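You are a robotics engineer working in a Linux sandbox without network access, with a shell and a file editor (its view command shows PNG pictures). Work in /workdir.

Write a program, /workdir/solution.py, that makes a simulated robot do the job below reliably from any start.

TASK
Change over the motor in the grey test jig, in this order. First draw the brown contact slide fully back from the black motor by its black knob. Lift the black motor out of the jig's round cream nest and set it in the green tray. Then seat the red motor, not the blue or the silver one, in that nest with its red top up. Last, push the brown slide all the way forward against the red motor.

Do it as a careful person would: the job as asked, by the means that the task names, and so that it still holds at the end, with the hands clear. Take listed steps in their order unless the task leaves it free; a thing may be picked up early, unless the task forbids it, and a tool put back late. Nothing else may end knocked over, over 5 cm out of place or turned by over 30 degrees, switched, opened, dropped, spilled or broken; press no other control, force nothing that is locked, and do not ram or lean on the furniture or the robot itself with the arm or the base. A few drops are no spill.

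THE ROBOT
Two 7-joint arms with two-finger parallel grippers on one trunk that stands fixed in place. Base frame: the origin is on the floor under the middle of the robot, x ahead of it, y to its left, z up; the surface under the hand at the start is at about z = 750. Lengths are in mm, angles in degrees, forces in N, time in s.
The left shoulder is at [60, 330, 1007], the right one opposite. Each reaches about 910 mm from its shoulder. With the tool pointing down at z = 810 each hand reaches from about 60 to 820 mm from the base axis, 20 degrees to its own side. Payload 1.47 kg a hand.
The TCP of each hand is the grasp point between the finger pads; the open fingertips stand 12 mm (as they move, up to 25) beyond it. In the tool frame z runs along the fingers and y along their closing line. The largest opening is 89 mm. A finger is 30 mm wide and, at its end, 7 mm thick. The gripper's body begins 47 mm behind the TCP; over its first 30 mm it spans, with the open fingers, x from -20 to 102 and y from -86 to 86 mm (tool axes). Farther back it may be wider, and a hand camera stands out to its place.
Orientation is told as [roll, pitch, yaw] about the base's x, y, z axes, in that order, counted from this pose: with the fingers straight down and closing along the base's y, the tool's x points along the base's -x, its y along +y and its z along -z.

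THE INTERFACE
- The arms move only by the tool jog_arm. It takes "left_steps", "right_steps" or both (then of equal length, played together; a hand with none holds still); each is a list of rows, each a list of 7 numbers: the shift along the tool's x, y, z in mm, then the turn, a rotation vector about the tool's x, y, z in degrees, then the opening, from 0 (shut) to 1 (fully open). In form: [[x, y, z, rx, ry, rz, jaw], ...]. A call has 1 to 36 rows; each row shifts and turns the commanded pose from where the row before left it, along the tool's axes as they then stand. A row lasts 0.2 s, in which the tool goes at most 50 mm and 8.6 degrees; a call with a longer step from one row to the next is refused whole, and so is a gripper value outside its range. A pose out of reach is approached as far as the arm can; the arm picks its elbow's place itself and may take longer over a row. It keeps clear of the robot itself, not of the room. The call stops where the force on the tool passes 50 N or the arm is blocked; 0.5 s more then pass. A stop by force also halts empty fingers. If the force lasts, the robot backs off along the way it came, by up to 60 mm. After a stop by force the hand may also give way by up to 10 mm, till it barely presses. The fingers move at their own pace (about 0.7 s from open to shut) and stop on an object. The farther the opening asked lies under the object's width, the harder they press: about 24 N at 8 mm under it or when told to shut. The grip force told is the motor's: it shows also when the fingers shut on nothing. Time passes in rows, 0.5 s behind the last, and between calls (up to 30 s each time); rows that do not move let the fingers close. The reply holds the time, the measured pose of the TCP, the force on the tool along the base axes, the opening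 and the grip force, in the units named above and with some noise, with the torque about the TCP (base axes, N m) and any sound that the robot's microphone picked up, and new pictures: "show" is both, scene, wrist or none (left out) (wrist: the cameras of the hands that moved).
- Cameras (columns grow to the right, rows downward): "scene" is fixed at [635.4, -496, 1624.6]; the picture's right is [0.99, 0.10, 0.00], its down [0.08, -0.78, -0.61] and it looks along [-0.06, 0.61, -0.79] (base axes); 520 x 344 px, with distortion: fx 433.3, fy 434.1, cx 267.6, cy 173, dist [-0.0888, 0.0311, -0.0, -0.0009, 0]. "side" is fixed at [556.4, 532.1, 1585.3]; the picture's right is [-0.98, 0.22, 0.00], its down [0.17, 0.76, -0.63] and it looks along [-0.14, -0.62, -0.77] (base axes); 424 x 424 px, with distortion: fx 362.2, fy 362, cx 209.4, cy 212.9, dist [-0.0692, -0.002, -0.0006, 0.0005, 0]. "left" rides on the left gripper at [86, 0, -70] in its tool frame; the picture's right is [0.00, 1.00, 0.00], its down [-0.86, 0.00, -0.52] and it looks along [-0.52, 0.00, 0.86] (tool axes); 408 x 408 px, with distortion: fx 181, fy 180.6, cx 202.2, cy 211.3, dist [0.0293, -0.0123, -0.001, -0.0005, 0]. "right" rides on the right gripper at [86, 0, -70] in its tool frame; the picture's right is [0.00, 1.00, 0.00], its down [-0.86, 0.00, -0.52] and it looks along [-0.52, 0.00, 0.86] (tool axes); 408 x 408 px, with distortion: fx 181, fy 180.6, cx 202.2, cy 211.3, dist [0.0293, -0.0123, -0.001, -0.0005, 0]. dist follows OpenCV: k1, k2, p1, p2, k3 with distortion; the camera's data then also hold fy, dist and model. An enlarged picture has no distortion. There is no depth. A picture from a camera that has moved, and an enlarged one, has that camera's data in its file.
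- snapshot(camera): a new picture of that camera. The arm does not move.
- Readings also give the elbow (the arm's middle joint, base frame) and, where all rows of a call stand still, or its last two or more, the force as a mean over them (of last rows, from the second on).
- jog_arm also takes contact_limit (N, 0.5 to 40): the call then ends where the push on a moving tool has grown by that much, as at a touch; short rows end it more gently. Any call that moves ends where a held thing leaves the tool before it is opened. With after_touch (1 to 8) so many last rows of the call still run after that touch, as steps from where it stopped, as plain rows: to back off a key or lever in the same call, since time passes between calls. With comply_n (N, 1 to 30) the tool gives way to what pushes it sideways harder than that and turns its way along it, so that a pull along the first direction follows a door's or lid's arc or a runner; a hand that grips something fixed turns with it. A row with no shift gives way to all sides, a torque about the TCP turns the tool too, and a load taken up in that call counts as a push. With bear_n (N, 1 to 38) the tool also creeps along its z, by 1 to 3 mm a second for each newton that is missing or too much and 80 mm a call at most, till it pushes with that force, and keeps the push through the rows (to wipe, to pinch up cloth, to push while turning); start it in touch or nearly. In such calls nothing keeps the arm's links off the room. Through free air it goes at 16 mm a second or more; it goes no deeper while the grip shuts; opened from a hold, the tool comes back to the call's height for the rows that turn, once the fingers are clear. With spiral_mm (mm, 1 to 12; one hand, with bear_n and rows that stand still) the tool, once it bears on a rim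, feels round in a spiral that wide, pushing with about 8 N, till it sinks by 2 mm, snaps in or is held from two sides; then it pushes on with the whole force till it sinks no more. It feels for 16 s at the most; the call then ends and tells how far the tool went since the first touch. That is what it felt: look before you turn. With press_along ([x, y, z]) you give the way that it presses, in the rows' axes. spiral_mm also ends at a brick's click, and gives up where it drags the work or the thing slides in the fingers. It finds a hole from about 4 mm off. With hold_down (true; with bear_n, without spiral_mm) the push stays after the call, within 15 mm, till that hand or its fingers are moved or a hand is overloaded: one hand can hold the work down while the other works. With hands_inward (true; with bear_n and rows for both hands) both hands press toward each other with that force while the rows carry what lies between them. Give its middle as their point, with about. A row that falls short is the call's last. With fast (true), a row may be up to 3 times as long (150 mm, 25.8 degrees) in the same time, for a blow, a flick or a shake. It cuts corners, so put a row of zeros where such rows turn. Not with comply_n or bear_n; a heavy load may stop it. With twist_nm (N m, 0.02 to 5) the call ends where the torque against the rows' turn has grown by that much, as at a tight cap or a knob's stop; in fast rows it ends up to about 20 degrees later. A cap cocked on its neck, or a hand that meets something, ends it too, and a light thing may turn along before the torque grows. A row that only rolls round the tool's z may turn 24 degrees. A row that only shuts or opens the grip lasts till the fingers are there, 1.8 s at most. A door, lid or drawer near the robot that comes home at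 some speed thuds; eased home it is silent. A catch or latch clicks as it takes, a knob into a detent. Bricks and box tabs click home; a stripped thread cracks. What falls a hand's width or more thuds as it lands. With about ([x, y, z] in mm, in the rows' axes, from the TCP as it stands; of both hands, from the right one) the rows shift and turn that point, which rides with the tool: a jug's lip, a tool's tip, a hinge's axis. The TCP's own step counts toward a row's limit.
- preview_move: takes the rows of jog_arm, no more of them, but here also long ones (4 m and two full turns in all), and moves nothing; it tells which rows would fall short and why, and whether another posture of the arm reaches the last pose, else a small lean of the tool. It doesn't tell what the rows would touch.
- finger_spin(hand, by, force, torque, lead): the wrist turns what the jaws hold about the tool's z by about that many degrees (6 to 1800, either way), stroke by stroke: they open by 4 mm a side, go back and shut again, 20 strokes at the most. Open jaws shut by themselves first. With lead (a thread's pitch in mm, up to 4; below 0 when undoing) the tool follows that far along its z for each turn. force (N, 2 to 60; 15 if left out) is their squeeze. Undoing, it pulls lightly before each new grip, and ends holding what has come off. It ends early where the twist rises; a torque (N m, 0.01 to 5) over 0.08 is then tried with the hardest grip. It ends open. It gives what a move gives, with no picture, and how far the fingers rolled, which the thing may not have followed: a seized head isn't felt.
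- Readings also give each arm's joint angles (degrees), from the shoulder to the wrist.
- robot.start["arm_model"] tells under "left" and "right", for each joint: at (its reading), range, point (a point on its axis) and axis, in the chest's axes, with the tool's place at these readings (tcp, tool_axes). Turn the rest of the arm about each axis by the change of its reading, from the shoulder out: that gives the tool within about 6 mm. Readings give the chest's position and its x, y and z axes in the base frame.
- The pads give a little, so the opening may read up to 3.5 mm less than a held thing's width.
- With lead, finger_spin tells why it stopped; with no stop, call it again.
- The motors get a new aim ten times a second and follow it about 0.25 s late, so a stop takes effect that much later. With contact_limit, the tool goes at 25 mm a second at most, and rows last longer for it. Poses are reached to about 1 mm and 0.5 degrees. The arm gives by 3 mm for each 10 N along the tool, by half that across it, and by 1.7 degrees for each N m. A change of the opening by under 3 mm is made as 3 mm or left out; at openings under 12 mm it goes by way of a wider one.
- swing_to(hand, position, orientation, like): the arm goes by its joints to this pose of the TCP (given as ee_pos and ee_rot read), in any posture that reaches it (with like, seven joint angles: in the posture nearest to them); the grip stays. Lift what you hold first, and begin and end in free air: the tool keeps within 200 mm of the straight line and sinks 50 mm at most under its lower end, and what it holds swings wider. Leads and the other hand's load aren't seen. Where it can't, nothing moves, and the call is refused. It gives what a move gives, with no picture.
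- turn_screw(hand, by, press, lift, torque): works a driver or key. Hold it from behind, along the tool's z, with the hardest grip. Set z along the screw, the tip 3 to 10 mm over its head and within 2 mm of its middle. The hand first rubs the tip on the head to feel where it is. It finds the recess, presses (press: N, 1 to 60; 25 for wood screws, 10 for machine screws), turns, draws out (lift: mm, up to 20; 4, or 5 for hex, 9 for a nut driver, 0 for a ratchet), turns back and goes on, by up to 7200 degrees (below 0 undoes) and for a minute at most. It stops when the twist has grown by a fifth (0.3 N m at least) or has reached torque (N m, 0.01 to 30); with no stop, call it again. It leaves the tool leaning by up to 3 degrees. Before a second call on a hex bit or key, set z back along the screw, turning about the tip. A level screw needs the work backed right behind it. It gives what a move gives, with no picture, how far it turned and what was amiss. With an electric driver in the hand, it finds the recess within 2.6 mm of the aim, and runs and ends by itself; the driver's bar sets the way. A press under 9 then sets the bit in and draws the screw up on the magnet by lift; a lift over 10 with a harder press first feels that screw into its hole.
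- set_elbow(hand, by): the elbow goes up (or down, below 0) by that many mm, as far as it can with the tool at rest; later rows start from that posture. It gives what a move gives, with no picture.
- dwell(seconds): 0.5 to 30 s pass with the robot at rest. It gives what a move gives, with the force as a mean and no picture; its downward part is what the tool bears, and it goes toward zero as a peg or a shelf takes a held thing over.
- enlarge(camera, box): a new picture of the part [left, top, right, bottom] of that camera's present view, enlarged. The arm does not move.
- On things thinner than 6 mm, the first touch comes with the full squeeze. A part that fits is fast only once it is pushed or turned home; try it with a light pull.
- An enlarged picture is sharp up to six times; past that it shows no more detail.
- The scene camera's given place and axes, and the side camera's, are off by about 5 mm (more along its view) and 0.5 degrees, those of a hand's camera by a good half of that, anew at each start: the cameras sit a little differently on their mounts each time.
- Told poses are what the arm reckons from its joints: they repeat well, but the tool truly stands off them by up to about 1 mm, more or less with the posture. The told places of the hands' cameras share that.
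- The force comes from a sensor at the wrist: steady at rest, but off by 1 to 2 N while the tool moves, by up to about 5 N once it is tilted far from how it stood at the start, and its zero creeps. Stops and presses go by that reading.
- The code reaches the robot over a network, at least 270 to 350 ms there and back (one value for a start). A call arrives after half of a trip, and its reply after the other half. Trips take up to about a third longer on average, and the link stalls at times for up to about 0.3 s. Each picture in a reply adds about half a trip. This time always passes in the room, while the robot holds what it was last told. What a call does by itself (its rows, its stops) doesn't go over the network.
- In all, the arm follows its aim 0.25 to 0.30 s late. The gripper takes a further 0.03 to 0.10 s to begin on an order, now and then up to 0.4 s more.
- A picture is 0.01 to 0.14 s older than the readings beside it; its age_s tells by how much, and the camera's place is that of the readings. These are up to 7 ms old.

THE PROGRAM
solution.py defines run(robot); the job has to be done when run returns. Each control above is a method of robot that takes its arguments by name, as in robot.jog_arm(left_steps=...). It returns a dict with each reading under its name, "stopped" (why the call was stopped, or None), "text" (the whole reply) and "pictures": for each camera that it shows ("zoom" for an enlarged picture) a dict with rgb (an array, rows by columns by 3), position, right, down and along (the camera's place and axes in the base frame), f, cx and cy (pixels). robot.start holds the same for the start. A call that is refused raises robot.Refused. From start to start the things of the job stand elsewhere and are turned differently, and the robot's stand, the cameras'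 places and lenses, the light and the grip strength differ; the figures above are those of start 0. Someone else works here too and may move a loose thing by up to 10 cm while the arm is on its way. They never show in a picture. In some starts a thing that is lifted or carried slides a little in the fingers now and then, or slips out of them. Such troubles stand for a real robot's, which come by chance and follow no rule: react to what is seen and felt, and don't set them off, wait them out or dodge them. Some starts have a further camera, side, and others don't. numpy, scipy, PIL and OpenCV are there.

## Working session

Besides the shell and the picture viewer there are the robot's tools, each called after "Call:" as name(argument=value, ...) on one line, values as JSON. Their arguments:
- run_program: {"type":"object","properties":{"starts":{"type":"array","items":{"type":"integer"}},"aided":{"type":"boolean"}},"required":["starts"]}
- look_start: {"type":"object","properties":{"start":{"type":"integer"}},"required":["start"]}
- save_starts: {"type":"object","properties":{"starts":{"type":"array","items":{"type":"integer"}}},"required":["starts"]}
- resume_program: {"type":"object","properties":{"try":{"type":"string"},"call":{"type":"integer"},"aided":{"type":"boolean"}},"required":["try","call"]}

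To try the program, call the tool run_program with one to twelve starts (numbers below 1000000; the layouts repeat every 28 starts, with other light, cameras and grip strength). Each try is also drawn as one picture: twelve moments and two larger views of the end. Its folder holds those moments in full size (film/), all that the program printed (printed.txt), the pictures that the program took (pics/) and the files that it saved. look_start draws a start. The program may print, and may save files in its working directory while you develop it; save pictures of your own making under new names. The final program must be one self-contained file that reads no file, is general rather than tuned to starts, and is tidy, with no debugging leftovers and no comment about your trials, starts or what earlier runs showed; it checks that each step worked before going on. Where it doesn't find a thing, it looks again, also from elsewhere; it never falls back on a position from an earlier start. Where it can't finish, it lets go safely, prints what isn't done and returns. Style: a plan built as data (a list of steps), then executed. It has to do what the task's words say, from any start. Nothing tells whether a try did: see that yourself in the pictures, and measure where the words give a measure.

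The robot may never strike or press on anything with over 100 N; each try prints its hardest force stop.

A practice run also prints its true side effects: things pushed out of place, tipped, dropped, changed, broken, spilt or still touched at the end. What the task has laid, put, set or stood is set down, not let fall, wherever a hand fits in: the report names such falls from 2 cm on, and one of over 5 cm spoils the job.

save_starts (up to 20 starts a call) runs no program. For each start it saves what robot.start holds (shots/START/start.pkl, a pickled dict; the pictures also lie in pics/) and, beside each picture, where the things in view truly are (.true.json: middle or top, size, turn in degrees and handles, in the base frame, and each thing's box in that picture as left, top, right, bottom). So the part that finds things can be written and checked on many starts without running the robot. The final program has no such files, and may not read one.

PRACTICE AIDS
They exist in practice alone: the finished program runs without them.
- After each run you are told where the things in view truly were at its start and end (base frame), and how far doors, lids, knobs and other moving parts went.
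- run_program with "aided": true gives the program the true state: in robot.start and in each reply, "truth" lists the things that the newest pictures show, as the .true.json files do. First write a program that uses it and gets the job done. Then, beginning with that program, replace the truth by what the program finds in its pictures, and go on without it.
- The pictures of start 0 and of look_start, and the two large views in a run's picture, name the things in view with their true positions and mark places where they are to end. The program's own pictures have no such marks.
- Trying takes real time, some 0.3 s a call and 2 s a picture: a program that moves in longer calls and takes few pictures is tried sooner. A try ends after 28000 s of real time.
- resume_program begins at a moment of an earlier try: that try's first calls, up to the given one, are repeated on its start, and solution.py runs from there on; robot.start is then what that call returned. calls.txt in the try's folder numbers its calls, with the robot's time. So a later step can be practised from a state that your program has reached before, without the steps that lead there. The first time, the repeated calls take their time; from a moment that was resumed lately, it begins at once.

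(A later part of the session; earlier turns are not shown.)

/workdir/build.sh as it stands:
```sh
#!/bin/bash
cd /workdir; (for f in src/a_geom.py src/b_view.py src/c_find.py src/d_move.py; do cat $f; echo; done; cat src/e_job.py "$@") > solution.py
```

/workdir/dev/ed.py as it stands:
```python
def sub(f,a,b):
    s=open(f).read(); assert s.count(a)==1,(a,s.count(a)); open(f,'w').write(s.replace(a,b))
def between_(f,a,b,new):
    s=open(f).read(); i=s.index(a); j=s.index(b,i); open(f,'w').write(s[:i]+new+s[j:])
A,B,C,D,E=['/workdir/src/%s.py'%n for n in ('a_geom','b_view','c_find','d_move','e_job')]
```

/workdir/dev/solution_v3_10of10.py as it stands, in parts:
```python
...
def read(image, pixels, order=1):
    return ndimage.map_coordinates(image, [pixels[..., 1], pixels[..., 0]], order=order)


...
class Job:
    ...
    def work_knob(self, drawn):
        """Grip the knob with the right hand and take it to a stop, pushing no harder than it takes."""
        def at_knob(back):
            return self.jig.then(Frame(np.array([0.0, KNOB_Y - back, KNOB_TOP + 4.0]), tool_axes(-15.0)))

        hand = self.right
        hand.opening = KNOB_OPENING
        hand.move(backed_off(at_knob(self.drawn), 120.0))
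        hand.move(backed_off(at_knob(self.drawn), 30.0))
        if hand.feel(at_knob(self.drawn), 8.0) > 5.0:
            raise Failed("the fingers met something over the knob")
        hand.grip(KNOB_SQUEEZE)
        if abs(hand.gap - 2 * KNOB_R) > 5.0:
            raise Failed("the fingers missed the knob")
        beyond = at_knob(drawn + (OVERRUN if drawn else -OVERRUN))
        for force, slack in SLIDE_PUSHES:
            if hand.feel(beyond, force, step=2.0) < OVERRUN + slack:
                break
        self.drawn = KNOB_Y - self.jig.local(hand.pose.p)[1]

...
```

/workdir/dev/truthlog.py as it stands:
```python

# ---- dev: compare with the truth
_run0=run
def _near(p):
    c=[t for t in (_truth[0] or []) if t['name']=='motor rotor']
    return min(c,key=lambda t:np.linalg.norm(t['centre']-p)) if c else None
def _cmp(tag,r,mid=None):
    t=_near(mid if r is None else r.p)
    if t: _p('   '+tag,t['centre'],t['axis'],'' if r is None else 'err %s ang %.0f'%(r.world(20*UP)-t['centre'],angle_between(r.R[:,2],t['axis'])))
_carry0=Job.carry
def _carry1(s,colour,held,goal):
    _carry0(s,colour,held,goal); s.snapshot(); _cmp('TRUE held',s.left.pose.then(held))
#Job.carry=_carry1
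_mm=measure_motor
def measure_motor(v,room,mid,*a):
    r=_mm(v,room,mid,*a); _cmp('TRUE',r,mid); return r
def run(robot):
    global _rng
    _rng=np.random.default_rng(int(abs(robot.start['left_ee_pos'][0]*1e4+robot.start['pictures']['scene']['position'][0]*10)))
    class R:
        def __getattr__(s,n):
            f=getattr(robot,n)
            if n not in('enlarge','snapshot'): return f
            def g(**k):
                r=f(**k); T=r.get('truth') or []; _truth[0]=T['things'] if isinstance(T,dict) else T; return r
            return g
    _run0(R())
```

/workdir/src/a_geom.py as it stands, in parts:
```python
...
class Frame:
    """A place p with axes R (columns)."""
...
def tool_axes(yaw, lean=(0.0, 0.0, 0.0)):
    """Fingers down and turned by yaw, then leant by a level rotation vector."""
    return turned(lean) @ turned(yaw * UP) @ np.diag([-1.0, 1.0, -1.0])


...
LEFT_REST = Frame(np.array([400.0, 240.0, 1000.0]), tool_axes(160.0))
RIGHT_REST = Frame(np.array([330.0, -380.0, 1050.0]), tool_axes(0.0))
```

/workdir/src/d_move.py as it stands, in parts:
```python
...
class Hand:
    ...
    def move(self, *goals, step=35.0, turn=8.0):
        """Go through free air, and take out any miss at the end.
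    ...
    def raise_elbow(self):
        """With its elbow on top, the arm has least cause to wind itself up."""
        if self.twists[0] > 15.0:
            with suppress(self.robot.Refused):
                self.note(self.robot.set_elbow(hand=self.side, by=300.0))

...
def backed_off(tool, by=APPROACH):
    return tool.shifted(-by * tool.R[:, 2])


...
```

```bash
cd /workdir && python - <<'E'
exec(open('dev/ed.py').read())
sub(A,"RIGHT_REST = Frame(np.array([330.0, -380.0, 1050.0]), tool_axes(0.0))","RIGHT_REST = Frame(np.array([330.0, -380.0, 1050.0]), tool_axes(-40.0))")
sub(E,"""        hand.move(backed_off(at_knob(self.drawn), 120.0))
""","""        hand.move(backed_off(at_knob(self.drawn), 120.0))
        hand.raise_elbow()
""")
E
./build.sh; cat dev/p19.py; OMP_NUM_THREADS=1 timeout 500 python dev/p19.py - 2>&1 | tail -20
```

```text
exec(open('/workdir/dev/base.py').read())
from multiprocessing import Pool
from collections import Counter
mode=sys.argv[1]
if 'a' in mode: SIDE_GRIPS+= [(90,33.,14.,330),(70,37.,18.,360)]
G=all_grips()
if 'n' in mode:
    G=Grips(Frame(np.r_[G.tools.p,G.tools.p],np.r_[G.tools.R,G.tools.R]),np.r_[G.openings,G.openings-8],np.r_[G.costs,G.costs+150])
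def one(i):
    rng=np.random.default_rng(i); n=np.array([rng.choice([515,565,615]),rng.choice([-80,-30,20]),797.]); J=level_frame(n,0)
    room=Room(J,36,[n+[-41,159,-28],n+[-43,222,-28]])
    side=i%2; stand=rng.random()<.25
    for _ in range(999):
        p=J.world([rng.uniform(100,150),rng.uniform(-20,60),-47] if side else [rng.uniform(-140,-50),rng.uniform(105,150),-44])
        if stand: m=level_frame(p,rng.uniform(0,360))
        else:
            ax=heading(rng.uniform(0,360)); roll=rng.uniform(-110,110)
            x=turned(ax*roll)@UP; R=np.c_[x,np.cross(ax,x),ax]; m=Frame(p+MOTOR_R*UP-R@MOTOR_MIDDLE,R)
        if room.clearance(m.world(MOTOR_POINTS)+UP)>0: break
    t=time.time()
    w=next(ways_to_move(room,m,[(0,seat_of(J))][side:]+regrip_goals(J,m),G),None)
    t=time.time()-t
    if w is None: return side,stand,'none',n[0],J.local(m.world(MOTOR_MIDDLE)),azimuth(m.R[:,2]),t
    return side,stand,('stand' if w[2].R[2,2]>.9 else 'lay'),n[0],0,0,t
with Pool(2) as p: R=p.map(one,range(120))
print(mode,sorted(Counter(r[:3] for r in R).items()),'t',np.mean([r[-1] for r in R]))
for r in R:
    if r[2]=='none': print('  ',r[0],r[1],r[3],r[4],'%.0f'%r[5])
- [((0, False, 'lay'), 29), ((0, False, 'stand'), 18), ((0, True, 'stand'), 13), ((1, False, 'lay'), 35), ((1, False, 'none'), 1), ((1, False, 'stand'), 10), ((1, True, 'stand'), 14)] t 1.7354782144228618
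   1 False 565.0 [107.2  55.9 -29.7] 112
```

```bash
cd /workdir && cat dev/h2.py && ./build.sh dev/trace.py dev/truthlog.py dev/h2.py && python -c "import ast;ast.parse(open('solution.py').read())"
```

```text
# ---- practice harness: lets go of the motor on purpose, to exercise the recovery
_left={'black':2,'red':2}; _rng=None
_carry=Job.carry
def _bad_carry(s,colour,held,goal):
    final=np.linalg.norm((goal.p-s.jig.world(SPARE_SPOT))[:2])>50
    now=s.left.pose.then(held)
    if not(final and _left[colour]>0 and now.R[2,2]>.9): return _carry(s,colour,held,goal)
    _left[colour]-=1; room=s.room(colour); pts=np.vstack([hand_points(2*MOTOR_R),held.world(MOTOR_POINTS)])
    mode=_rng.choice(['tilt','edge','edge','edge','edge','any'])
    for i in range(3000):
        end=s.jig.local(s.tray.p) if colour=='black' else np.array([-130,163,0.])
        f=_rng.uniform(0,1); p=end*f+_rng.normal(0,15,3)
        if mode=='edge': p[0 if colour=='black' else 1]=_rng.choice([_rng.uniform(80,88),_rng.uniform(96,108)]); p[1 if colour=='black' else 0]=_rng.uniform(-15,50)*(1 if colour=='black' else -2)
        p=s.jig.world(p); p[2]=760
        m=level_frame(p,azimuth(now.R[:,0])+_rng.uniform(-100,100)*(1 if mode=='tilt' else .3))
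        if mode=='tilt': m=m.turned_about(p,lean_toward(_rng.uniform(0,360),_rng.uniform(55,75)))
        t=room.raised(m.then(held.inverse()),pts,10)
        if strain(t,t.p)<120 and t.then(held).p[2]-room.level(p,30)<45 and room.headroom(t.world(pts))>10 and s.left.can_reach(t): break
    else: return _carry(s,colour,held,goal)
    _carry(s,colour,held,t.then(held)); _p('PRACTICE DROP',mode,colour,s.jig.local(s.left.pose.then(held).p))
    s.left.grip(70.); s.left.move(s.left.pose.shifted(40*UP)); s.left.grip(SQUEEZE)
    raise Failed('practice drop '+mode)
Job.carry=_bad_carry
for st in PLAN: st.tries+=3
```

Call:
run_program(starts=[310,311,312,313], aided=true)

```text
start 310: the program ran to its end; ended at 471 s after 208 calls; force stops 0; side effects: none; picture: runs/029_start310/film.png
truly, at the start (base frame, mm): run test jig contact slide middle [565.0, -80.0, 815.0], slid to 36.0 (shut 0.0, open 36.0); nutless brushless motor middle [546.0, -30.0, 802.0], turned -90.0 degrees; tested motor tray top [792.0, -50.0, 754.0], turned 77.0 degrees; nutless brushless motor middle [416.0, 135.0, 758.0], turned -96.0 degrees; run test jig nest top [565.0, -30.0, 797.0], turned -90.0 degrees; motor rotor middle [435.0, 133.0, 774.0], turned to 0.0 degrees (shut 0.0, open 360.0); motor rotor middle [522.0, 192.0, 774.0], turned to 0.0 degrees (shut 0.0, open 360.0); motor rotor middle [524.0, 129.0, 774.0], turned to 0.0 degrees (shut 0.0, open 360.0); untested motor tray middle [460.0, 162.0, 757.0], turned -90.0 degrees; nutless brushless motor middle [503.0, 192.0, 758.0], turned -91.0 degrees; nutless brushless motor middle [505.0, 127.0, 758.0], turned -85.0 degrees; run test jig throttle dial middle [460.0, -190.0, 798.0], turned to 0.0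 degrees (shut 0.0, open 150.0); motor rotor middle [565.0, -30.0, 817.0], turned to 0.0 degrees (shut 0.0, open 360.0); motor tray pack middle [508.0, 400.0, 715.0], turned -90.0 degrees; spare test lead middle [767.0, -260.0, 1117.0], turned -90.0 degrees; spare test lead middle [767.0, -290.0, 1107.0], turned -90.0 degrees
truly, at the end (base frame, mm): run test jig contact slide middle [565.0, -80.0, 815.0], slid to 36.0 (shut 0.0, open 36.0); nutless brushless motor middle [773.0, -57.0, 759.0], turned -66.0 degrees; tested motor tray top [792.0, -50.0, 754.0], turned 77.0 degrees; nutless brushless motor middle [546.0, -28.0, 802.0], turned -94.0 degrees; run test jig nest top [565.0, -30.0, 797.0], turned -90.0 degrees; motor rotor middle [522.0, 192.0, 774.0], turned to 0.0 degrees (shut 0.0, open 360.0); untested motor tray middle [460.0, 162.0, 757.0], turned -90.0 degrees; nutless brushless motor middle [503.0, 192.0, 758.0], turned -91.0 degrees; motor rotor middle [524.0, 129.0, 774.0], turned to 0.0 degrees (shut 0.0, open 360.0); nutless brushless motor middle [505.0, 127.0, 758.0], turned -85.0 degrees; motor tray pack middle [508.0, 400.0, 715.0], turned -90.0 degrees; clip lead middle [382.0, -397.0, 729.0]; clip lead middle [371.0, -382.0, 726.0]; clip lead middle [362.0, -370.0, 725.0]; run test jig throttle dial middle [460.0, -190.0, 798.0], turned to 0.0 degrees (shut 0.0, open 150.0); motor rotor middle [565.0, -30.0, 817.0], turned to -93.9 degrees (shut 0.0, open 360.0)
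truly, parts that move: run test jig contact slide slides from 0 (shut) to 36 (open) mm: 36 at the start, -0 to 36 on the way, 36 at the end; motor rotor turns from 0 (shut) to 360 (open) degrees: 0 at the start, 0 to 0 on the way, 0 at the end; motor rotor turns from 0 (shut) to 360 (open) degrees: 0 at the start, 0 to 0 on the way, 0 at the end; motor rotor turns from 0 (shut) to 360 (open) degrees: 0 at the start, 0 to 0 on the way, 0 at the end; run test jig throttle dial turns from 0 (shut) to 150 (open) degrees: 0 at the start, 0 to 0 on the way, 0 at the end; motor rotor turns from 0 (shut) to 360 (open) degrees: 0 at the start, -93.9 to 0.1 on the way, -93.9 at the end; motor rotor turns from 0 (shut) to 360 (open) degrees: 0.1 at the start, 0.1 to 0.1 on the way, 0.1 at the end; motor rotor turns from 0 (shut) to 360 (open) degrees: 0.4 at the start, 0.4 to 0.4 on the way, 0.4 at the end
Done: find the jig
Done: draw the slide back
  a move ended early: stopped in row 21 (left hand): the held thing left the tool; the commanded pose is now the measured one
Done: set the black motor in the green tray
  practice drop any
  practice drop any
Done: seat the red motor in the nest
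Done: push the slide forward
Done: take the hands clear

start 311: the program ran to its end; ended at 742 s after 310 calls; force stops 0; side effects: tested tray was pushed out of place; picture: runs/029_start311/film.png
truly, at the start (base frame, mm): run test jig contact slide middle [565.0, -80.0, 815.0], slid to 36.0 (shut 0.0, open 36.0); nutless brushless motor middle [546.0, -30.0, 802.0], turned -90.0 degrees; tested motor tray top [807.0, 90.0, 754.0], turned 174.0 degrees; nutless brushless motor middle [416.0, 135.0, 758.0], turned -96.0 degrees; run test jig nest top [565.0, -30.0, 797.0], turned -90.0 degrees; spare test lead middle [767.0, -350.0, 1087.0], turned -90.0 degrees; spare test lead middle [767.0, -320.0, 1097.0], turned -90.0 degrees; spare test lead middle [767.0, -290.0, 1107.0], turned -90.0 degrees; spare test lead middle [767.0, -260.0, 1117.0], turned -90.0 degrees; spare test lead middle [767.0, -380.0, 1117.0], turned -90.0 degrees; spare test lead middle [767.0, -410.0, 1107.0], turned -90.0 degrees; spare test lead middle [767.0, -440.0, 1097.0], turned -90.0 degrees; spare test lead middle [767.0, -470.0, 1087.0], turned -90.0 degrees; run test jig throttle dial middle [460.0, -190.0, 798.0], turned to 0.0 degrees (shut 0.0, open 150.0); spare test lead middle [767.0, -500.0, 1117.0], turned -90.0 degrees; motor rotor middle [435.0, 133.0, 774.0], turned to 0.0 degrees (shut 0.0, open 360.0)
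truly, at the end (base frame, mm): run test jig contact slide middle [565.0, -80.0, 815.0], slid to 36.0 (shut 0.0, open 36.0); nutless brushless motor middle [722.0, 113.0, 759.0], turned -17.0 degrees; tested motor tray top [729.0, 129.0, 754.0], turned -150.0 degrees; nutless brushless motor middle [546.0, -30.0, 802.0], turned -89.0 degrees; run test jig nest top [565.0, -30.0, 797.0], turned -90.0 degrees; motor rotor middle [522.0, 192.0, 774.0], turned to -0.0 degrees (shut 0.0, open 360.0); untested motor tray middle [460.0, 162.0, 757.0], turned -90.0 degrees; nutless brushless motor middle [503.0, 192.0, 758.0], turned -91.0 degrees; motor rotor middle [524.0, 129.0, 774.0], turned to 0.5 degrees (shut 0.0, open 360.0); nutless brushless motor middle [505.0, 127.0, 758.0], turned -84.0 degrees; motor tray pack middle [508.0, 400.0, 715.0], turned -90.0 degrees; clip lead middle [382.0, -397.0, 729.0]; clip lead middle [371.0, -382.0, 726.0]; clip lead middle [362.0, -370.0, 725.0]; run test jig throttle dial middle [460.0, -190.0, 798.0], turned to 0.0 degrees (shut 0.0, open 150.0); motor rotor middle [565.0, -30.0, 817.0], turned to -3.0 degrees (shut 0.0, open 360.0)
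truly, parts that move: run test jig contact slide slides from 0 (shut) to 36 (open) mm: 36 at the start, -0 to 36 on the way, 36 at the end; run test jig throttle dial turns from 0 (shut) to 150 (open) degrees: 0 at the start, 0 to 0 on the way, 0 at the end; motor rotor turns from 0 (shut) to 360 (open) degrees: 0 at the start, 0 to 0 on the way, 0 at the end; motor rotor turns from 0 (shut) to 360 (open) degrees: 0 at the start, 0 to 0 on the way, 0 at the end; motor rotor turns from 0 (shut) to 360 (open) degrees: 0 at the start, 0 to 0 on the way, -0 at the end; motor rotor turns from 0 (shut) to 360 (open) degrees: 0 at the start, 0 to 0.5 on the way, 0.5 at the end; motor rotor turns from 0 (shut) to 360 (open) degrees: 0 at the start, -3 to 0.1 on the way, -3 at the end; motor rotor turns from 0 (shut) to 360 (open) degrees: 0.1 at the start, 0.1 to 0.1 on the way, 0.1 at the end
Done: find the jig
Done: draw the slide back
  practice drop edge
  the fingers met something beside the black motor
  practice drop any
Done: set the black motor in the green tray
  practice drop edge
  practice drop edge
Done: seat the red motor in the nest
Done: push the slide forward
Done: take the hands clear

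start 312: the program ran to its end; ended at 535 s after 270 calls; force stops 0; side effects: none; picture: runs/029_start312/film.png
truly, at the start (base frame, mm): run test jig contact slide middle [615.0, -80.0, 815.0], slid to 36.0 (shut 0.0, open 36.0); nutless brushless motor middle [596.0, -30.0, 802.0], turned -90.0 degrees; tested motor tray top [885.0, 92.0, 754.0], turned -39.0 degrees; nutless brushless motor middle [466.0, 135.0, 758.0], turned -96.0 degrees; run test jig nest top [615.0, -30.0, 797.0], turned -90.0 degrees; motor rotor middle [485.0, 133.0, 774.0], turned to 0.0 degrees (shut 0.0, open 360.0); run test jig throttle dial middle [510.0, -190.0, 798.0], turned to 0.0 degrees (shut 0.0, open 150.0); untested motor tray middle [510.0, 162.0, 757.0], turned -90.0 degrees; motor rotor middle [574.0, 129.0, 774.0], turned to 0.0 degrees (shut 0.0, open 360.0); motor rotor middle [572.0, 192.0, 774.0], turned to 0.0 degrees (shut 0.0, open 360.0); nutless brushless motor middle [555.0, 127.0, 758.0], turned -85.0 degrees; nutless brushless motor middle [553.0, 192.0, 758.0], turned -91.0 degrees; motor rotor middle [615.0, -30.0, 817.0], turned to 0.0 degrees (shut 0.0, open 360.0); motor tray pack middle [558.0, 400.0, 715.0], turned -90.0 degrees; clip lead middle [412.0, -370.0, 725.0]; spare test lead middle [817.0, -260.0, 1117.0], turned -90.0 degrees
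truly, at the end (base frame, mm): run test jig contact slide middle [615.0, -116.0, 815.0], slid to -0.0 (shut 0.0, open 36.0); nutless brushless motor middle [801.0, -107.0, 755.0], turned 1.0 degrees; tested motor tray top [885.0, 92.0, 754.0], turned -39.0 degrees; nutless brushless motor middle [466.0, 135.0, 758.0], turned -96.0 degrees; run test jig nest top [615.0, -30.0, 797.0], turned -90.0 degrees; motor rotor middle [485.0, 133.0, 774.0], turned to 0.0 degrees (shut 0.0, open 360.0); untested motor tray middle [510.0, 162.0, 757.0], turned -90.0 degrees; motor rotor middle [572.0, 192.0, 774.0], turned to 0.0 degrees (shut 0.0, open 360.0); nutless brushless motor middle [553.0, 192.0, 758.0], turned -91.0 degrees; motor rotor middle [574.0, 129.0, 774.0], turned to 0.0 degrees (shut 0.0, open 360.0); nutless brushless motor middle [555.0, 127.0, 758.0], turned -85.0 degrees; motor tray pack middle [558.0, 400.0, 715.0], turned -90.0 degrees; clip lead middle [412.0, -370.0, 725.0]; clip lead middle [421.0, -382.0, 726.0]; clip lead middle [432.0, -397.0, 729.0]; run test jig throttle dial middle [510.0, -190.0, 798.0], turned to 0.0 degrees (shut 0.0, open 150.0)
truly, parts that move: run test jig contact slide slides from 0 (shut) to 36 (open) mm: 36 at the start, -0 to 36 on the way, -0 at the end; motor rotor turns from 0 (shut) to 360 (open) degrees: 0 at the start, 0 to 0 on the way, 0 at the end; run test jig throttle dial turns from 0 (shut) to 150 (open) degrees: 0 at the start, 0 to 0 on the way, 0 at the end; motor rotor turns from 0 (shut) to 360 (open) degrees: 0 at the start, 0 to 0 on the way, 0 at the end; motor rotor turns from 0 (shut) to 360 (open) degrees: 0 at the start, 0 to 0 on the way, 0 at the end; motor rotor turns from 0 (shut)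 to 360 (open) degrees: 0 at the start, 0 to 0 on the way, 0 at the end; motor rotor turns from 0 (shut) to 360 (open) degrees: 0.2 at the start, 0.2 to 0.2 on the way, 0.2 at the end; motor rotor turns from 0 (shut) to 360 (open) degrees: 0.2 at the start, 0.2 to 0.2 on the way, 0.2 at the end
Done: find the jig
Done: draw the slide back
  practice drop edge
  there is no clear way for the black motor
  there is no clear way for the black motor
  there is no clear way for the black motor
  there is no clear way for the black motor
  there is no clear way for the black motor
  there is no clear way for the black motor
  there is no clear way for the black motor
  there is no clear way for the black motor
  there is no clear way for the black motor
  there is no clear way for the black motor
  the black motor is not inside the green tray
Not done: set the black motor in the green tray; seat the red motor in the nest; push the slide forward; take the hands clear

start 313: the program ran to its end; ended at 421 s after 189 calls; force stops 0; side effects: none; picture: runs/029_start313/film.png
truly, at the start (base frame, mm): run test jig contact slide middle [515.0, -80.0, 815.0], slid to 36.0 (shut 0.0, open 36.0); nutless brushless motor middle [496.0, -30.0, 802.0], turned -90.0 degrees; tested motor tray top [808.0, 78.0, 754.0], turned -37.0 degrees; nutless brushless motor middle [366.0, 135.0, 758.0], turned -96.0 degrees; run test jig nest top [515.0, -30.0, 797.0], turned -90.0 degrees; run test jig throttle dial middle [410.0, -190.0, 798.0], turned to 0.0 degrees (shut 0.0, open 150.0); motor rotor middle [472.0, 192.0, 774.0], turned to 0.0 degrees (shut 0.0, open 360.0); motor rotor middle [385.0, 133.0, 774.0], turned to 0.0 degrees (shut 0.0,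 open 360.0); motor rotor middle [474.0, 129.0, 774.0], turned to 0.0 degrees (shut 0.0, open 360.0); spare test lead middle [717.0, -260.0, 1117.0], turned -90.0 degrees; spare test lead middle [717.0, -290.0, 1107.0], turned -90.0 degrees; nutless brushless motor middle [453.0, 192.0, 758.0], turned -91.0 degrees; spare test lead middle [717.0, -320.0, 1097.0], turned -90.0 degrees; untested motor tray middle [410.0, 162.0, 757.0], turned -90.0 degrees; nutless brushless motor middle [455.0, 127.0, 758.0], turned -85.0 degrees; spare test lead middle [717.0, -350.0, 1087.0], turned -90.0 degrees
truly, at the end (base frame, mm): run test jig contact slide middle [515.0, -80.0, 815.0], slid to 36.0 (shut 0.0, open 36.0); nutless brushless motor middle [819.0, 67.0, 759.0], turned 39.0 degrees; tested motor tray top [808.0, 78.0, 754.0], turned -37.0 degrees; nutless brushless motor middle [496.0, -29.0, 802.0], turned -91.0 degrees; run test jig nest top [515.0, -30.0, 797.0], turned -90.0 degrees; motor rotor middle [472.0, 192.0, 774.0], turned to -0.0 degrees (shut 0.0, open 360.0); nutless brushless motor middle [453.0, 192.0, 758.0], turned -91.0 degrees; untested motor tray middle [410.0, 162.0, 757.0], turned -90.0 degrees; motor rotor middle [474.0, 129.0, 774.0], turned to -1.6 degrees (shut 0.0, open 360.0); nutless brushless motor middle [455.0, 128.0, 758.0], turned -85.0 degrees; motor tray pack middle [458.0, 400.0, 715.0], turned -90.0 degrees; clip lead middle [332.0, -397.0, 729.0]; clip lead middle [321.0, -382.0, 726.0]; run test jig throttle dial middle [410.0, -190.0, 798.0], turned to 0.0 degrees (shut 0.0, open 150.0); clip lead middle [312.0, -370.0, 725.0]; motor rotor middle [515.0, -30.0, 817.0], turned to -6.1 degrees (shut 0.0, open 360.0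)
truly, parts that move: run test jig contact slide slides from 0 (shut) to 36 (open) mm: 36 at the start, -0 to 36 on the way, 36 at the end; run test jig throttle dial turns from 0 (shut) to 150 (open) degrees: 0 at the start, 0 to 0 on the way, 0 at the end; motor rotor turns from 0 (shut) to 360 (open) degrees: 0 at the start, 0 to 0 on the way, -0 at the end; motor rotor turns from 0 (shut) to 360 (open) degrees: 0 at the start, 0 to 0 on the way, 0 at the end; motor rotor turns from 0 (shut) to 360 (open) degrees: 0 at the start, -1.6 to 0 on the way, -1.6 at the end; motor rotor turns from 0 (shut) to 360 (open) degrees: 0 at the start, -6.1 to 0 on the way, -6.1 at the end; motor rotor turns from 0 (shut) to 360 (open) degrees: 0.3 at the start, 0.3 to 0.4 on the way, 0.4 at the end; motor rotor turns from 0 (shut) to 360 (open) degrees: -0.7 at the start, -0.7 to -0.7 on the way, -0.7 at the end
Done: find the jig
Done: draw the slide back
  practice drop edge
  practice drop edge
Done: set the black motor in the green tray
  practice drop tilt
  the left hand did not get where it was sent
Done: seat the red motor in the nest
Done: push the slide forward
Done: take the hands clear
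```

```bash
cd /workdir && python dev/tr.py 029_start311 | cut -c1-220 | head -150
```

```text
== 029_start311
k04 M  <[564 -30 796] z>-25/1 x>-178>
  way(0 refused)  (<[5 -4 37] z>142/140 x>142> 49 <[810 91 754] z>0/0 x>-160>) feel 0.44 gap 34
  PRACTICE DROP edge black [84 26 11] gap 20
k06 M  <[682 -5 767] z>-18/90 x>-109>
  way(0 refused)  (<[18 -0 21] z>180/70 x>-0> 49 <[482 -34 802] z>110/90 x>20>) feel 0.60 gap 37 feel 11.18
k08 M  <[481 -31 801] z>111/90 x>34>
  way(0 refused)  (<[14 -1 34] z>172/145 x>172> 49 <[662 127 754] z>0/0 x>170>) feel 14.27
k10 M  <[481 -31 801] z>111/89 x>19>
  way(0 refused)  (<[14 -0 34] z>180/145 x>-0> 49 <[657 139 754] z>0/0 x>-85>) feel 0.76 gap 34
  way(0 refused)  (<[14 -0 34] z>180/145 x>-0> 49 <[711 121 754] z>0/0 x>-105>)
  PRACTICE DROP any black [75 100 -2] gap 19
k13 M  <[597 111 767] z>-70/90 x>19>
  way(0 refused)  (<[16 4 17] z>-165/90 x>-75> 60 <[488 -29 802] z>140/90 x>-130>) feel 3.02 gap 34 feel 9.98
k15 M  <[489 -28 802] z>131/90 x>53>
  way(0 refused)  (<[14 -1 34] z>172/145 x>-7> 49 <[727 131 754] z>0/0 x>-105>) feel 0.73 gap 34 feel 10.74
k17 M  <[728 131 753] z>-162/1 x>-106>
k20 M  <[440 128 754] z>146/0 x>167>
  way(0 refused)  (<[0 0 35] z>0/180 x>158> 49 <[564 -30 796] z>0/0 x>180>) feel 0.58 gap 34
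  PRACTICE DROP edge red [-10 101 3] gap 19
k21 M  None TRUE [601, 87, 767] [0.52, 0.85, 0]
k23 M  <[590 68 767] z>60/89 x>-32>
  way(0 refused)  (<[15 -8 36] z>150/125 x>-30> 49 <[476 -20 784] z>0/0 x>-105>) feel 0.71 gap 34 feel 10.59
k24 M  <[477 -20 784] z>-171/0 x>-105>
  way(0 refused)  (<[0 0 35] z>0/180 x>105> 49 <[564 -30 796] z>0/0 x>180>) feel 0.39 gap 34
  PRACTICE DROP edge red [-49 102 -2] gap 20
k25 M  <[514 70 767] z>79/53 x>-157>
  way(0 refused)  (<[6 3 37] z>-150/140 x>-150> 49 <[564 -30 796] z>0/0 x>180>) feel 0.98 gap 34 feel 10.55
k26 M  <[566 -31 796] z>139/5 x>-180>
```

```bash
cd /workdir && python dev/tr.py 029_start312 | cut -c1-220 | head -70; cat dev/trace.py dev/truthlog.py dev/tr.py
```

```text
== 029_start312
k04 M  <[615 -28 797] z>-103/1 x>-179>
  way(0 refused)  (<[5 -4 37] z>142/140 x>142> 49 <[881 92 754] z>0/0 x>-159>) feel 1.32 gap 34
  PRACTICE DROP edge black [86 9 11] gap 19
k06 M  None TRUE [797, -87, 770] [0, 0, 1]
k08 M  <[797 -86 750] z>-174/1 x>-84>
  way(0 refused)  (<[-10 -13 36] z>53/125 x>53> 49 <[884 96 754] z>0/0 x>-68>) feel 0.83 gap 34 feel 120.10
k10 M  <[798 -85 749] z>-61/1 x>-83>
  way(0 refused)  (<[-16 -6 36] z>22/125 x>23> 49 <[884 96 754] z>0/0 x>-38>) feel 1.29 gap 34 feel 120.00
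k12 M  <[797 -85 750] z>-23/0 x>-83>
  way(0 refused)  (<[-12 -12 36] z>45/125 x>45> 49 <[884 95 754] z>0/0 x>-54>) feel 1.26 gap 34 feel 120.00
k14 M  <[798 -85 750] z>72/0 x>-82>
  way(0 refused)  (<[-12 -12 36] z>45/125 x>45> 49 <[882 93 754] z>0/0 x>-68>) feel 0.23 gap 34 feel 120.00
k16 M  <[799 -86 750] z>18/0 x>-85>
  way(0 refused)  (<[-12 -12 36] z>45/125 x>45> 49 <[884 96 754] z>0/0 x>-68>) feel 0.95 gap 34 feel 120.00
k18 M  <[799 -86 749] z>-32/0 x>-87>
  way(0 refused)  (<[-15 -8 36] z>30/125 x>30> 49 <[884 96 754] z>0/0 x>-53>) feel 0.72 gap 34 feel 120.00
k20 M  <[799 -86 750] z>43/1 x>-84>
  way(0 refused)  (<[-12 -12 36] z>45/125 x>45> 49 <[884 95 754] z>0/0 x>-54>) feel 0.69 gap 34 feel 120.10
k22 M  <[799 -87 750] z>-15/1 x>-86>
  way(0 refused)  (<[-12 -12 36] z>45/125 x>45> 49 <[884 96 754] z>0/0 x>-54>) feel 1.03 gap 34 feel 120.01
k24 M  <[800 -87 749] z>-7/0 x>-86>
  way(0 refused)  (<[-12 -12 36] z>45/125 x>45> 49 <[884 96 754] z>0/0 x>-54>) feel 0.72 gap 34 feel 120.00
k26 M  <[800 -87 750] z>-21/0 x>-87>
  way(0 refused)  (<[-12 -12 36] z>45/125 x>45> 49 <[884 96 754] z>0/0 x>-54>) feel 1.13 gap 34 feel 120.00
k27 M  <[800 -87 750] z>39/0 x>-88>


# ---- dev trace
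import pickle as _pk
np.set_printoptions(precision=1,suppress=True,linewidth=200)
_LOG=open('trace.txt','w')
def _p(*a): print(*a,file=_LOG,flush=True)
def _d(v):
    if isinstance(v,Frame):
        if v.p.ndim>1: return '..'
        return '<%s z>%.0f/%.1f x>%.0f>'%(v.p,azimuth(v.R[:,2]),angle_between(v.R[:,2],UP),azimuth(v.R[:,0]))
    if isinstance(v,(tuple,)): return '('+' '.join(map(_d,v))+')'
    if isinstance(v,(float,np.floating)): return '%.2f'%v
    if isinstance(v,(str,bool,int,np.ndarray,type(None))): return str(v)[:110]
    return '..'
def _wrap(owner,name,pre=False):
    f=owner[name] if isinstance(owner,dict) else getattr(owner,name)
    def g(*a,**k):
        if pre: _p('>',name,_d(a))
        try: r=f(*a,**k)
        except Exception as e: _p(name,'raised',repr(e)[:200]); raise
        h=a[0]
        _p(name,'' if pre else _d(a),'->',_d(r),('at '+_d(h.pose)+' gap %s F %s t %s'%(h.gap,h._f,h._t)) if isinstance(h,Hand) else '')
        return r
    if isinstance(owner,dict): owner[name]=g
    else: setattr(owner,name,g)
_note=Hand.note
def _n(s,r):
    _note(s,r); s._f=r[s.side+'_force']; s._t=r['clock']; s._j=r[s.side+'_joint angles']
    if r.get('stopped') and 'as was asked' not in r['stopped']: _p('STOP',s.side,r['stopped'],_d(s.pose),s._j)
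Hand.note=_n
for _m in ('feel','grip','can_reach'): _wrap(Hand,_m)
for _m in ('pick_up','carry'): _wrap(Job,_m,True)
for _m in ('choose_way',): _wrap(Job,_m)
for _m in ('fit_jig','fit_slide','measure_tray','measure_motor'): _wrap(globals(),_m)
_cnt=[0]; _truth=[None]
def _keep(name):
    f=globals()[name]
    def g(views,*a):
        _cnt[0]+=1; vs=views if isinstance(views,list) else [views]
        pk=lambda x:('F',x.p,x.R) if isinstance(x,Frame) else ('Room',x.jig.p,x.jig.R,x.blocks) if isinstance(x,Room) else x if isinstance(x,(str,np.ndarray,float,tuple)) else None
        _pk.dump(dict(pics=[v._pic for v in vs],gaps=[v._gap for v in vs],on_tool=pk(vs[0].camera.on_tool),error=vs[0].camera.error,args=[pk(x) for x in a],truth=_truth[0]),open('k%02d_%s.pkl'%(_cnt[0],name),'wb'))
        _p('k%02d'%_cnt[0],name)
        return f(views,*a)
    globals()[name]=g
_vi=View.__init__
def _v(s,pic,cam,gap): _vi(s,pic,cam,gap); s._pic=pic; s._gap=gap
View.__init__=_v
for _m in ('measure_motor','spot_motors','measure_tray','fit_jig','fit_slide'): _keep(_m)
_play=Hand.play; _J=[]
def _pl(s,rows,**k):
    a=(s.pose.p,s.pose.R,s._j); r=_play(s,rows,**k)
    _J.append((s.side,*a,rows,s.pose.p,s.pose.R,s._j,r)); _pk.dump((s.robot.start.get('arm_model'),_J),open('jogs.pkl','wb')); return r
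Hand.play=_pl

# ---- dev: compare with the truth
_run0=run
def _near(p):
    c=[t for t in (_truth[0] or []) if t['name']=='motor rotor']
    return min(c,key=lambda t:np.linalg.norm(t['centre']-p)) if c else None
def _cmp(tag,r,mid=None):
    t=_near(mid if r is None else r.p)
    if t: _p('   '+tag,t['centre'],t['axis'],'' if r is None else 'err %s ang %.0f'%(r.world(20*UP)-t['centre'],angle_between(r.R[:,2],t['axis'])))
_carry0=Job.carry
def _carry1(s,colour,held,goal):
    _carry0(s,colour,held,goal); s.snapshot(); _cmp('TRUE held',s.left.pose.then(held))
#Job.carry=_carry1
_mm=measure_motor
def measure_motor(v,room,mid,*a):
    r=_mm(v,room,mid,*a); _cmp('TRUE',r,mid); return r
def run(robot):
    global _rng
    _rng=np.random.default_rng(int(abs(robot.start['left_ee_pos'][0]*1e4+robot.start['pictures']['scene']['position'][0]*10)))
    class R:
        def __getattr__(s,n):
            f=getattr(robot,n)
            if n not in('enlarge','snapshot'): return f
            def g(**k):
                r=f(**k); T=r.get('truth') or []; _truth[0]=T['things'] if isinstance(T,dict) else T; return r
            return g
    _run0(R())
import sys,re
for d in sys.argv[1:]:
    print('==',d); k=''; prev=''; nf=0; out=[]
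    for l in open('/workdir/runs/%s/trace.txt'%d):
        l=re.sub(r'\s+',' ',l.strip()); l=re.sub(r'(\d)\.\d*(?=[ \]>,)]|$)',r'\1',l) if not l.startswith(('TRUE','feel')) else l; l=l.replace('[ ','[').replace(' ]',']')
        if re.match(r'k\d',l): k=l.split()[0]; continue
        if l.startswith('measure_motor'): out.append(k+' M '+l.split('->')[1])
        elif l.startswith('TRUE'):
            l=l.replace('.0,',',').replace('.0]',']')
            m=re.search(r'err \[(.*)\] ang (\d+)',l)
            if not m or max(abs(float(x)) for x in m[1].split())>2.5 or int(m[2])>6: out[-1]+=' '+l
        elif l.startswith('can_reach'): nf+='False' in l
        elif l.startswith('choose_way'): out.append('  way(%d refused) '%nf+l.split('->')[-1][:110]); nf=0
        elif l.startswith('feel') and ('6.00)' in l or '4.00)' in l): out[-1]+=' feel '+l.split('->')[1].split()[0]
        elif l.startswith('grip (.. 20'): out[-1]+=' gap '+l.split('gap')[1].split()[0]
        elif l.startswith('fit_held'):
            a=re.findall(r'<(\[[^\]]*\]) z>[-\d]*/(\d+)',l); out[-1]+=' %s held %s>%s q%s'%(k,'/'.join(a[1]),'/'.join(a[2]),'')
        elif l.startswith(('STOP','PRACTICE','FAIL')): out.append('  '+l.replace('the commanded pose is now the measured one','')[:190])
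    for a,b in zip(['']*2+out,out):
        print(b)
```

View /workdir/runs/029_start311/film.png

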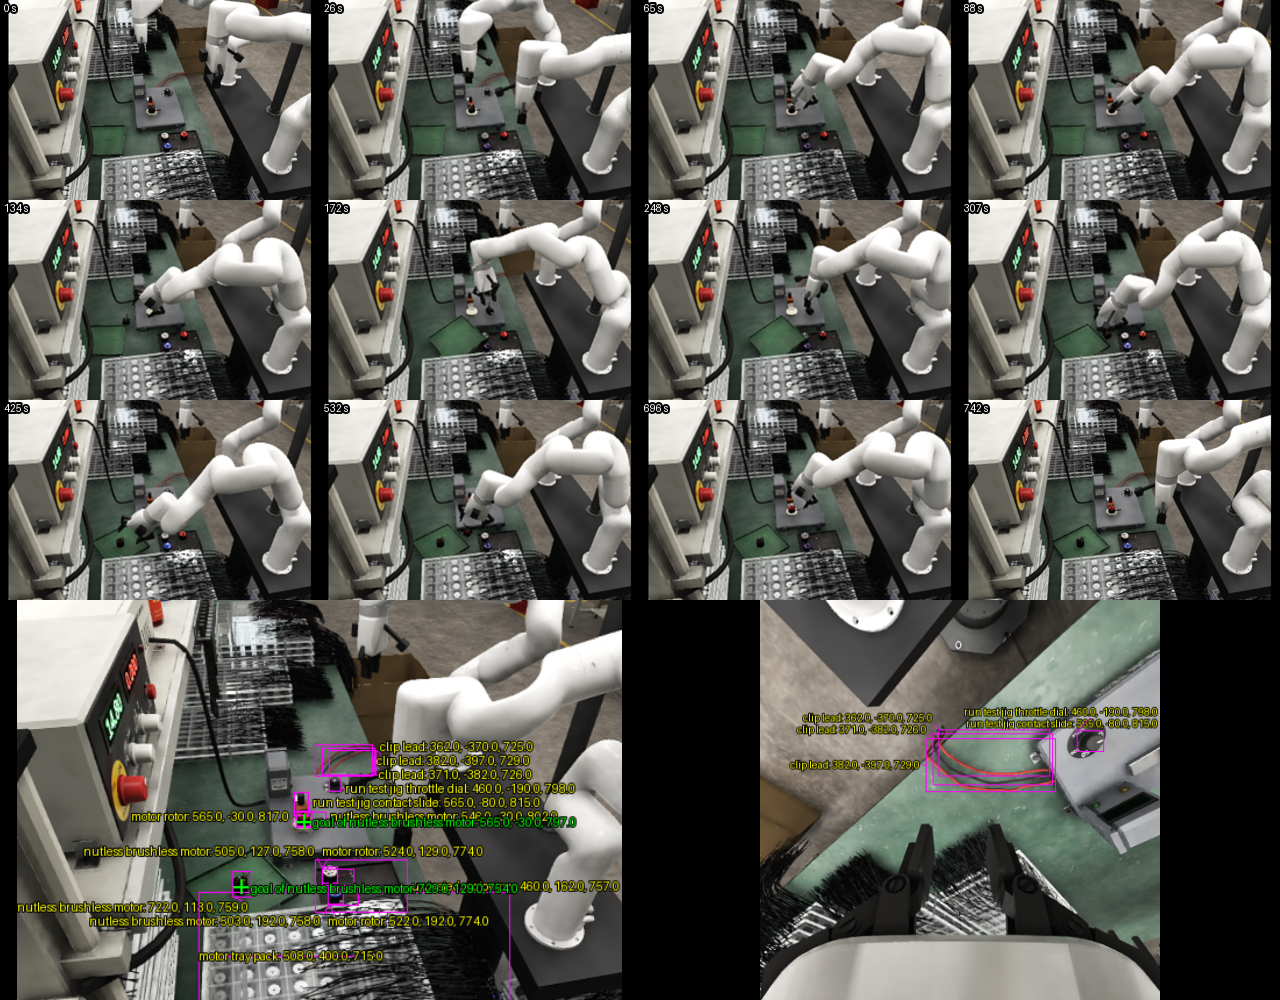

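```bash
cd /workdir && cat dev/base.py; grep -n "measure_tray\|pick_up\|choose_way\|fit_jig" runs/029_start311/trace.txt | cut -c1-330 | head -16; echo; grep -n "measure_tray\|pick_up\|choose_way\|fit_jig\|carry" runs/029_start312/trace.txt | cut -c1-330 | head -18; sed -n '/^def measure_tray/,/^def [a-z_]*(/p' src/c_find.py; ls runs/029_start311/film
```

```text
import pickle,glob,time,json,sys
for f in 'a_geom b_view c_find d_move e_job'.split(): exec(compile(open(f'/workdir/src/{f}.py').read(),f,'exec'))
exec('\n'.join(open('/workdir/dev/p1.py').read().split("if __name__")[0].split('\n')[2:]))
np.set_printoptions(precision=1,suppress=True,linewidth=200)
def wrap(a): return (a+180)%360-180
def truths(k):
    out=[]
    for f in glob.glob(f'/workdir/shots/{k}/pics/*.true.json'):
        T=json.load(open(f)); out+=T['things'] if isinstance(T,dict) else T
    return out
def desc(t):
    y,l=yaw_and_lean(t.R); return '%s yaw %.0f lean %.0f>%.0f'%(t.p,y,np.linalg.norm(l),azimuth(t.R[:,2]))
def loadk(f):
    d=pickle.load(open(f,'rb')); cam=Camera.__new__(Camera); cam.on_tool=Frame(*d['on_tool'][1:]); cam.error=d['error']; cam.gains=np.ones(3,np.float32)
    def un(x):
        if isinstance(x,tuple) and isinstance(x[0],str) and x[0]=='F': return Frame(*x[1:])
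        if isinstance(x,tuple) and isinstance(x[0],str) and x[0]=='Room':
            r=Room.__new__(Room); r.jig=Frame(x[1],x[2]); r.blocks=x[3]; return r
        return x
    return [View(p,cam,g) for p,g in zip(d['pics'],d['gaps'])],[un(a) for a in d['args']],d['truth']
def mot(m): return 'None' if m is None else '%s tilt %.1f>%.0f lead %.0f'%(m.world(MOTOR_MIDDLE),angle_between(m.R[:,2],UP),azimuth(m.R[:,2]),azimuth(m.R[:,0]))

import re,os
def loadm(f):
    V,a,T=loadk(f)
    if len(a)==2:
        J=np.array(re.search(r'fit_jig .*-> \(<\[(.*?)\]',open(os.path.dirname(f)+'/trace.txt').read())[1].split(),float); a=[Room(level_frame(J,0),36,[]),*a]
    return V,a,T
1:k01 fit_jig
2:fit_jig (.. <[565.1 -25.9 797. ] z>0/0.0 x>-4>) -> (<[564.9 -30.2 796.7] z>0/0.0 x>-0> 0.95) 
17:k03 measure_tray
18:measure_tray (..) -> <[810.1  91.9 750. ] z>0/0.0 x>80> 
29:choose_way (.. black <[564.9 -30.2 796.9] z>-25/0.0 x>-179> .. ..) -> (<[ 5.6 -4.3 37. ] z>142/140.0 x>142> 49.60 <[810.1  91.9 754. ] z>0/0.0 x>-160>) 
30:> pick_up (.. black <[564.9 -30.2 796.9] z>-25/0.0 x>-179> <[ 5.6 -4.3 37. ] z>142/140.0 x>142> 49.60)
35:pick_up  -> <[-18.7  -0.   33. ] z>0/140.0 x>135> 
45:k05 measure_tray
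46:measure_tray (..) -> <[805.4  92.7 750. ] z>0/0.0 x>173> 
57:choose_way (.. black <[682.4  -5.1 767. ] z>-18/90.0 x>-109> .. ..) -> (<[18. -0. 21.] z>180/70.0 x>-0> 49.60 <[482.1 -34.2 802. ] z>110/90.0 x>20>) 
58:> pick_up (.. black <[682.4  -5.1 767. ] z>-18/90.0 x>-109> <[18. -0. 21.] z>180/70.0 x>-0> 49.60)
63:pick_up  -> <[-28.2  -0.   12.2] z>0/70.0 x>0> 
70:k07 measure_tray
71:measure_tray (..) -> <[662.7 127.3 750. ] z>0/0.0 x>125> 
82:choose_way (.. black <[481.4 -31.1 801.9] z>111/90.6 x>34> .. ..) -> (<[14.6 -1.9 34. ] z>172/145.0 x>172> 49.60 <[662.7 127.3 754. ] z>0/0.0 x>170>) 
83:> pick_up (.. black <[481.4 -31.1 801.9] z>111/90.6 x>34> <[14.6 -1.9 34. ] z>172/145.0 x>172> 49.60)

1:k01 fit_jig
2:fit_jig (.. <[612.5 -27.7 797. ] z>0/0.0 x>-3>) -> (<[615.2 -29.7 797. ] z>0/0.0 x>-0> 0.95) 
17:k03 measure_tray
18:measure_tray (..) -> <[881.8  92.  750. ] z>0/0.0 x>141> 
29:choose_way (.. black <[615.3 -29.2 797.3] z>77/0.0 x>-179> .. ..) -> (<[ 5.6 -4.3 37. ] z>142/140.0 x>142> 49.60 <[881.8  92.  754. ] z>0/0.0 x>-159>) 
30:> pick_up (.. black <[615.3 -29.2 797.3] z>77/0.0 x>-179> <[ 5.6 -4.3 37. ] z>142/140.0 x>142> 49.60)
35:pick_up  -> <[-18.4  -0.   32. ] z>0/140.0 x>135> 
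37:> carry (.. black <[-18.4  -0.   32. ] z>0/140.0 x>135> <[702.2 -19.2 808.5] z>-13/0.0 x>-156>)
38:carry  -> None 
45:k05 measure_tray
46:measure_tray (..) -> <[884.2  96.1 750. ] z>0/0.0 x>142> 
71:choose_way (.. black <[796.8 -86.  750.8] z>4/0.0 x>-84> .. ..) -> (<[-10.7 -13.9  36. ] z>53/125.0 x>53> 49.60 <[884.2  96.1 754. ] z>0/0.0 x>-68>) 
72:> pick_up (.. black <[796.8 -86.  750.8] z>4/0.0 x>-84> <[-10.7 -13.9  36. ] z>53/125.0 x>53> 49.60)
77:pick_up  -> <[-19.3  -0.   34.9] z>0/125.0 x>66> 
79:> carry (.. black <[-19.3  -0.   34.9] z>0/125.0 x>66> <[658.1 -26.1 812. ] z>171/0.0 x>-66>)
80:carry raised Failed('there is no clear way for the black motor')
85:k09 measure_tray
86:measure_tray (..) -> <[884.1  96.1 750. ] z>0/0.0 x>142> 
def measure_tray(view):
    """The green tray's place on the bench, or None."""
    step = 4.0
    grid = plan_grid(view.eye.p * [1, 1, 0] + (BENCH_Z + TRAY_RIM) * UP, 440.0, step)
    green, seen = view.sample("green", grid)
    threshold = (np.median(green[seen]) + ring_mean(green * seen, np.ones_like(seen), step, 30.0)[0].max()) / 2
    votes = (np.sign(green - threshold) * seen).astype(np.float32)
    cells = plan_grid(0.0, 160.0, step)
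    best_score, rough = 0.0, None
    for yaw in range(0, 180, 5):
        beyond = (np.abs(level_frame(np.zeros(3), yaw).local(cells)[..., :2]) - TRAY_HALF).max(-1)
        pattern = np.where(beyond < 0.0, 1.0, np.where(beyond < 16.0, -1.0, 0.0)).astype(np.float32)
        scores = cv2.filter2D(votes, -1, pattern / np.abs(pattern).sum(), borderType=cv2.BORDER_CONSTANT)
        for best_score, place in islice(peaks(scores, grid, max(best_score, 0.25)), 1):
            rough = level_frame(place - TRAY_RIM * UP, yaw)
    if rough is None:
        return None
    box = corners((*-TRAY_HALF, 0.0), (*TRAY_HALF, TRAY_RIM))

    def placed(x):
        return rough.then(level_frame([x[0], x[1], 0.0], x[2]))

    numbers, quality = fit_outlines([view], lambda x: [Part(placed(x).world(box), "green")],
                                    [6, 6, 4], (10, 6, 4))
    return placed(numbers) if quality > 0.4 else None

00_0s.png
01_26s.png
02_65s.png
03_88s.png
04_134s.png
05_172s.png
06_248s.png
07_307s.png
08_425s.png
09_532s.png
10_696s.png
11_742s.png
```

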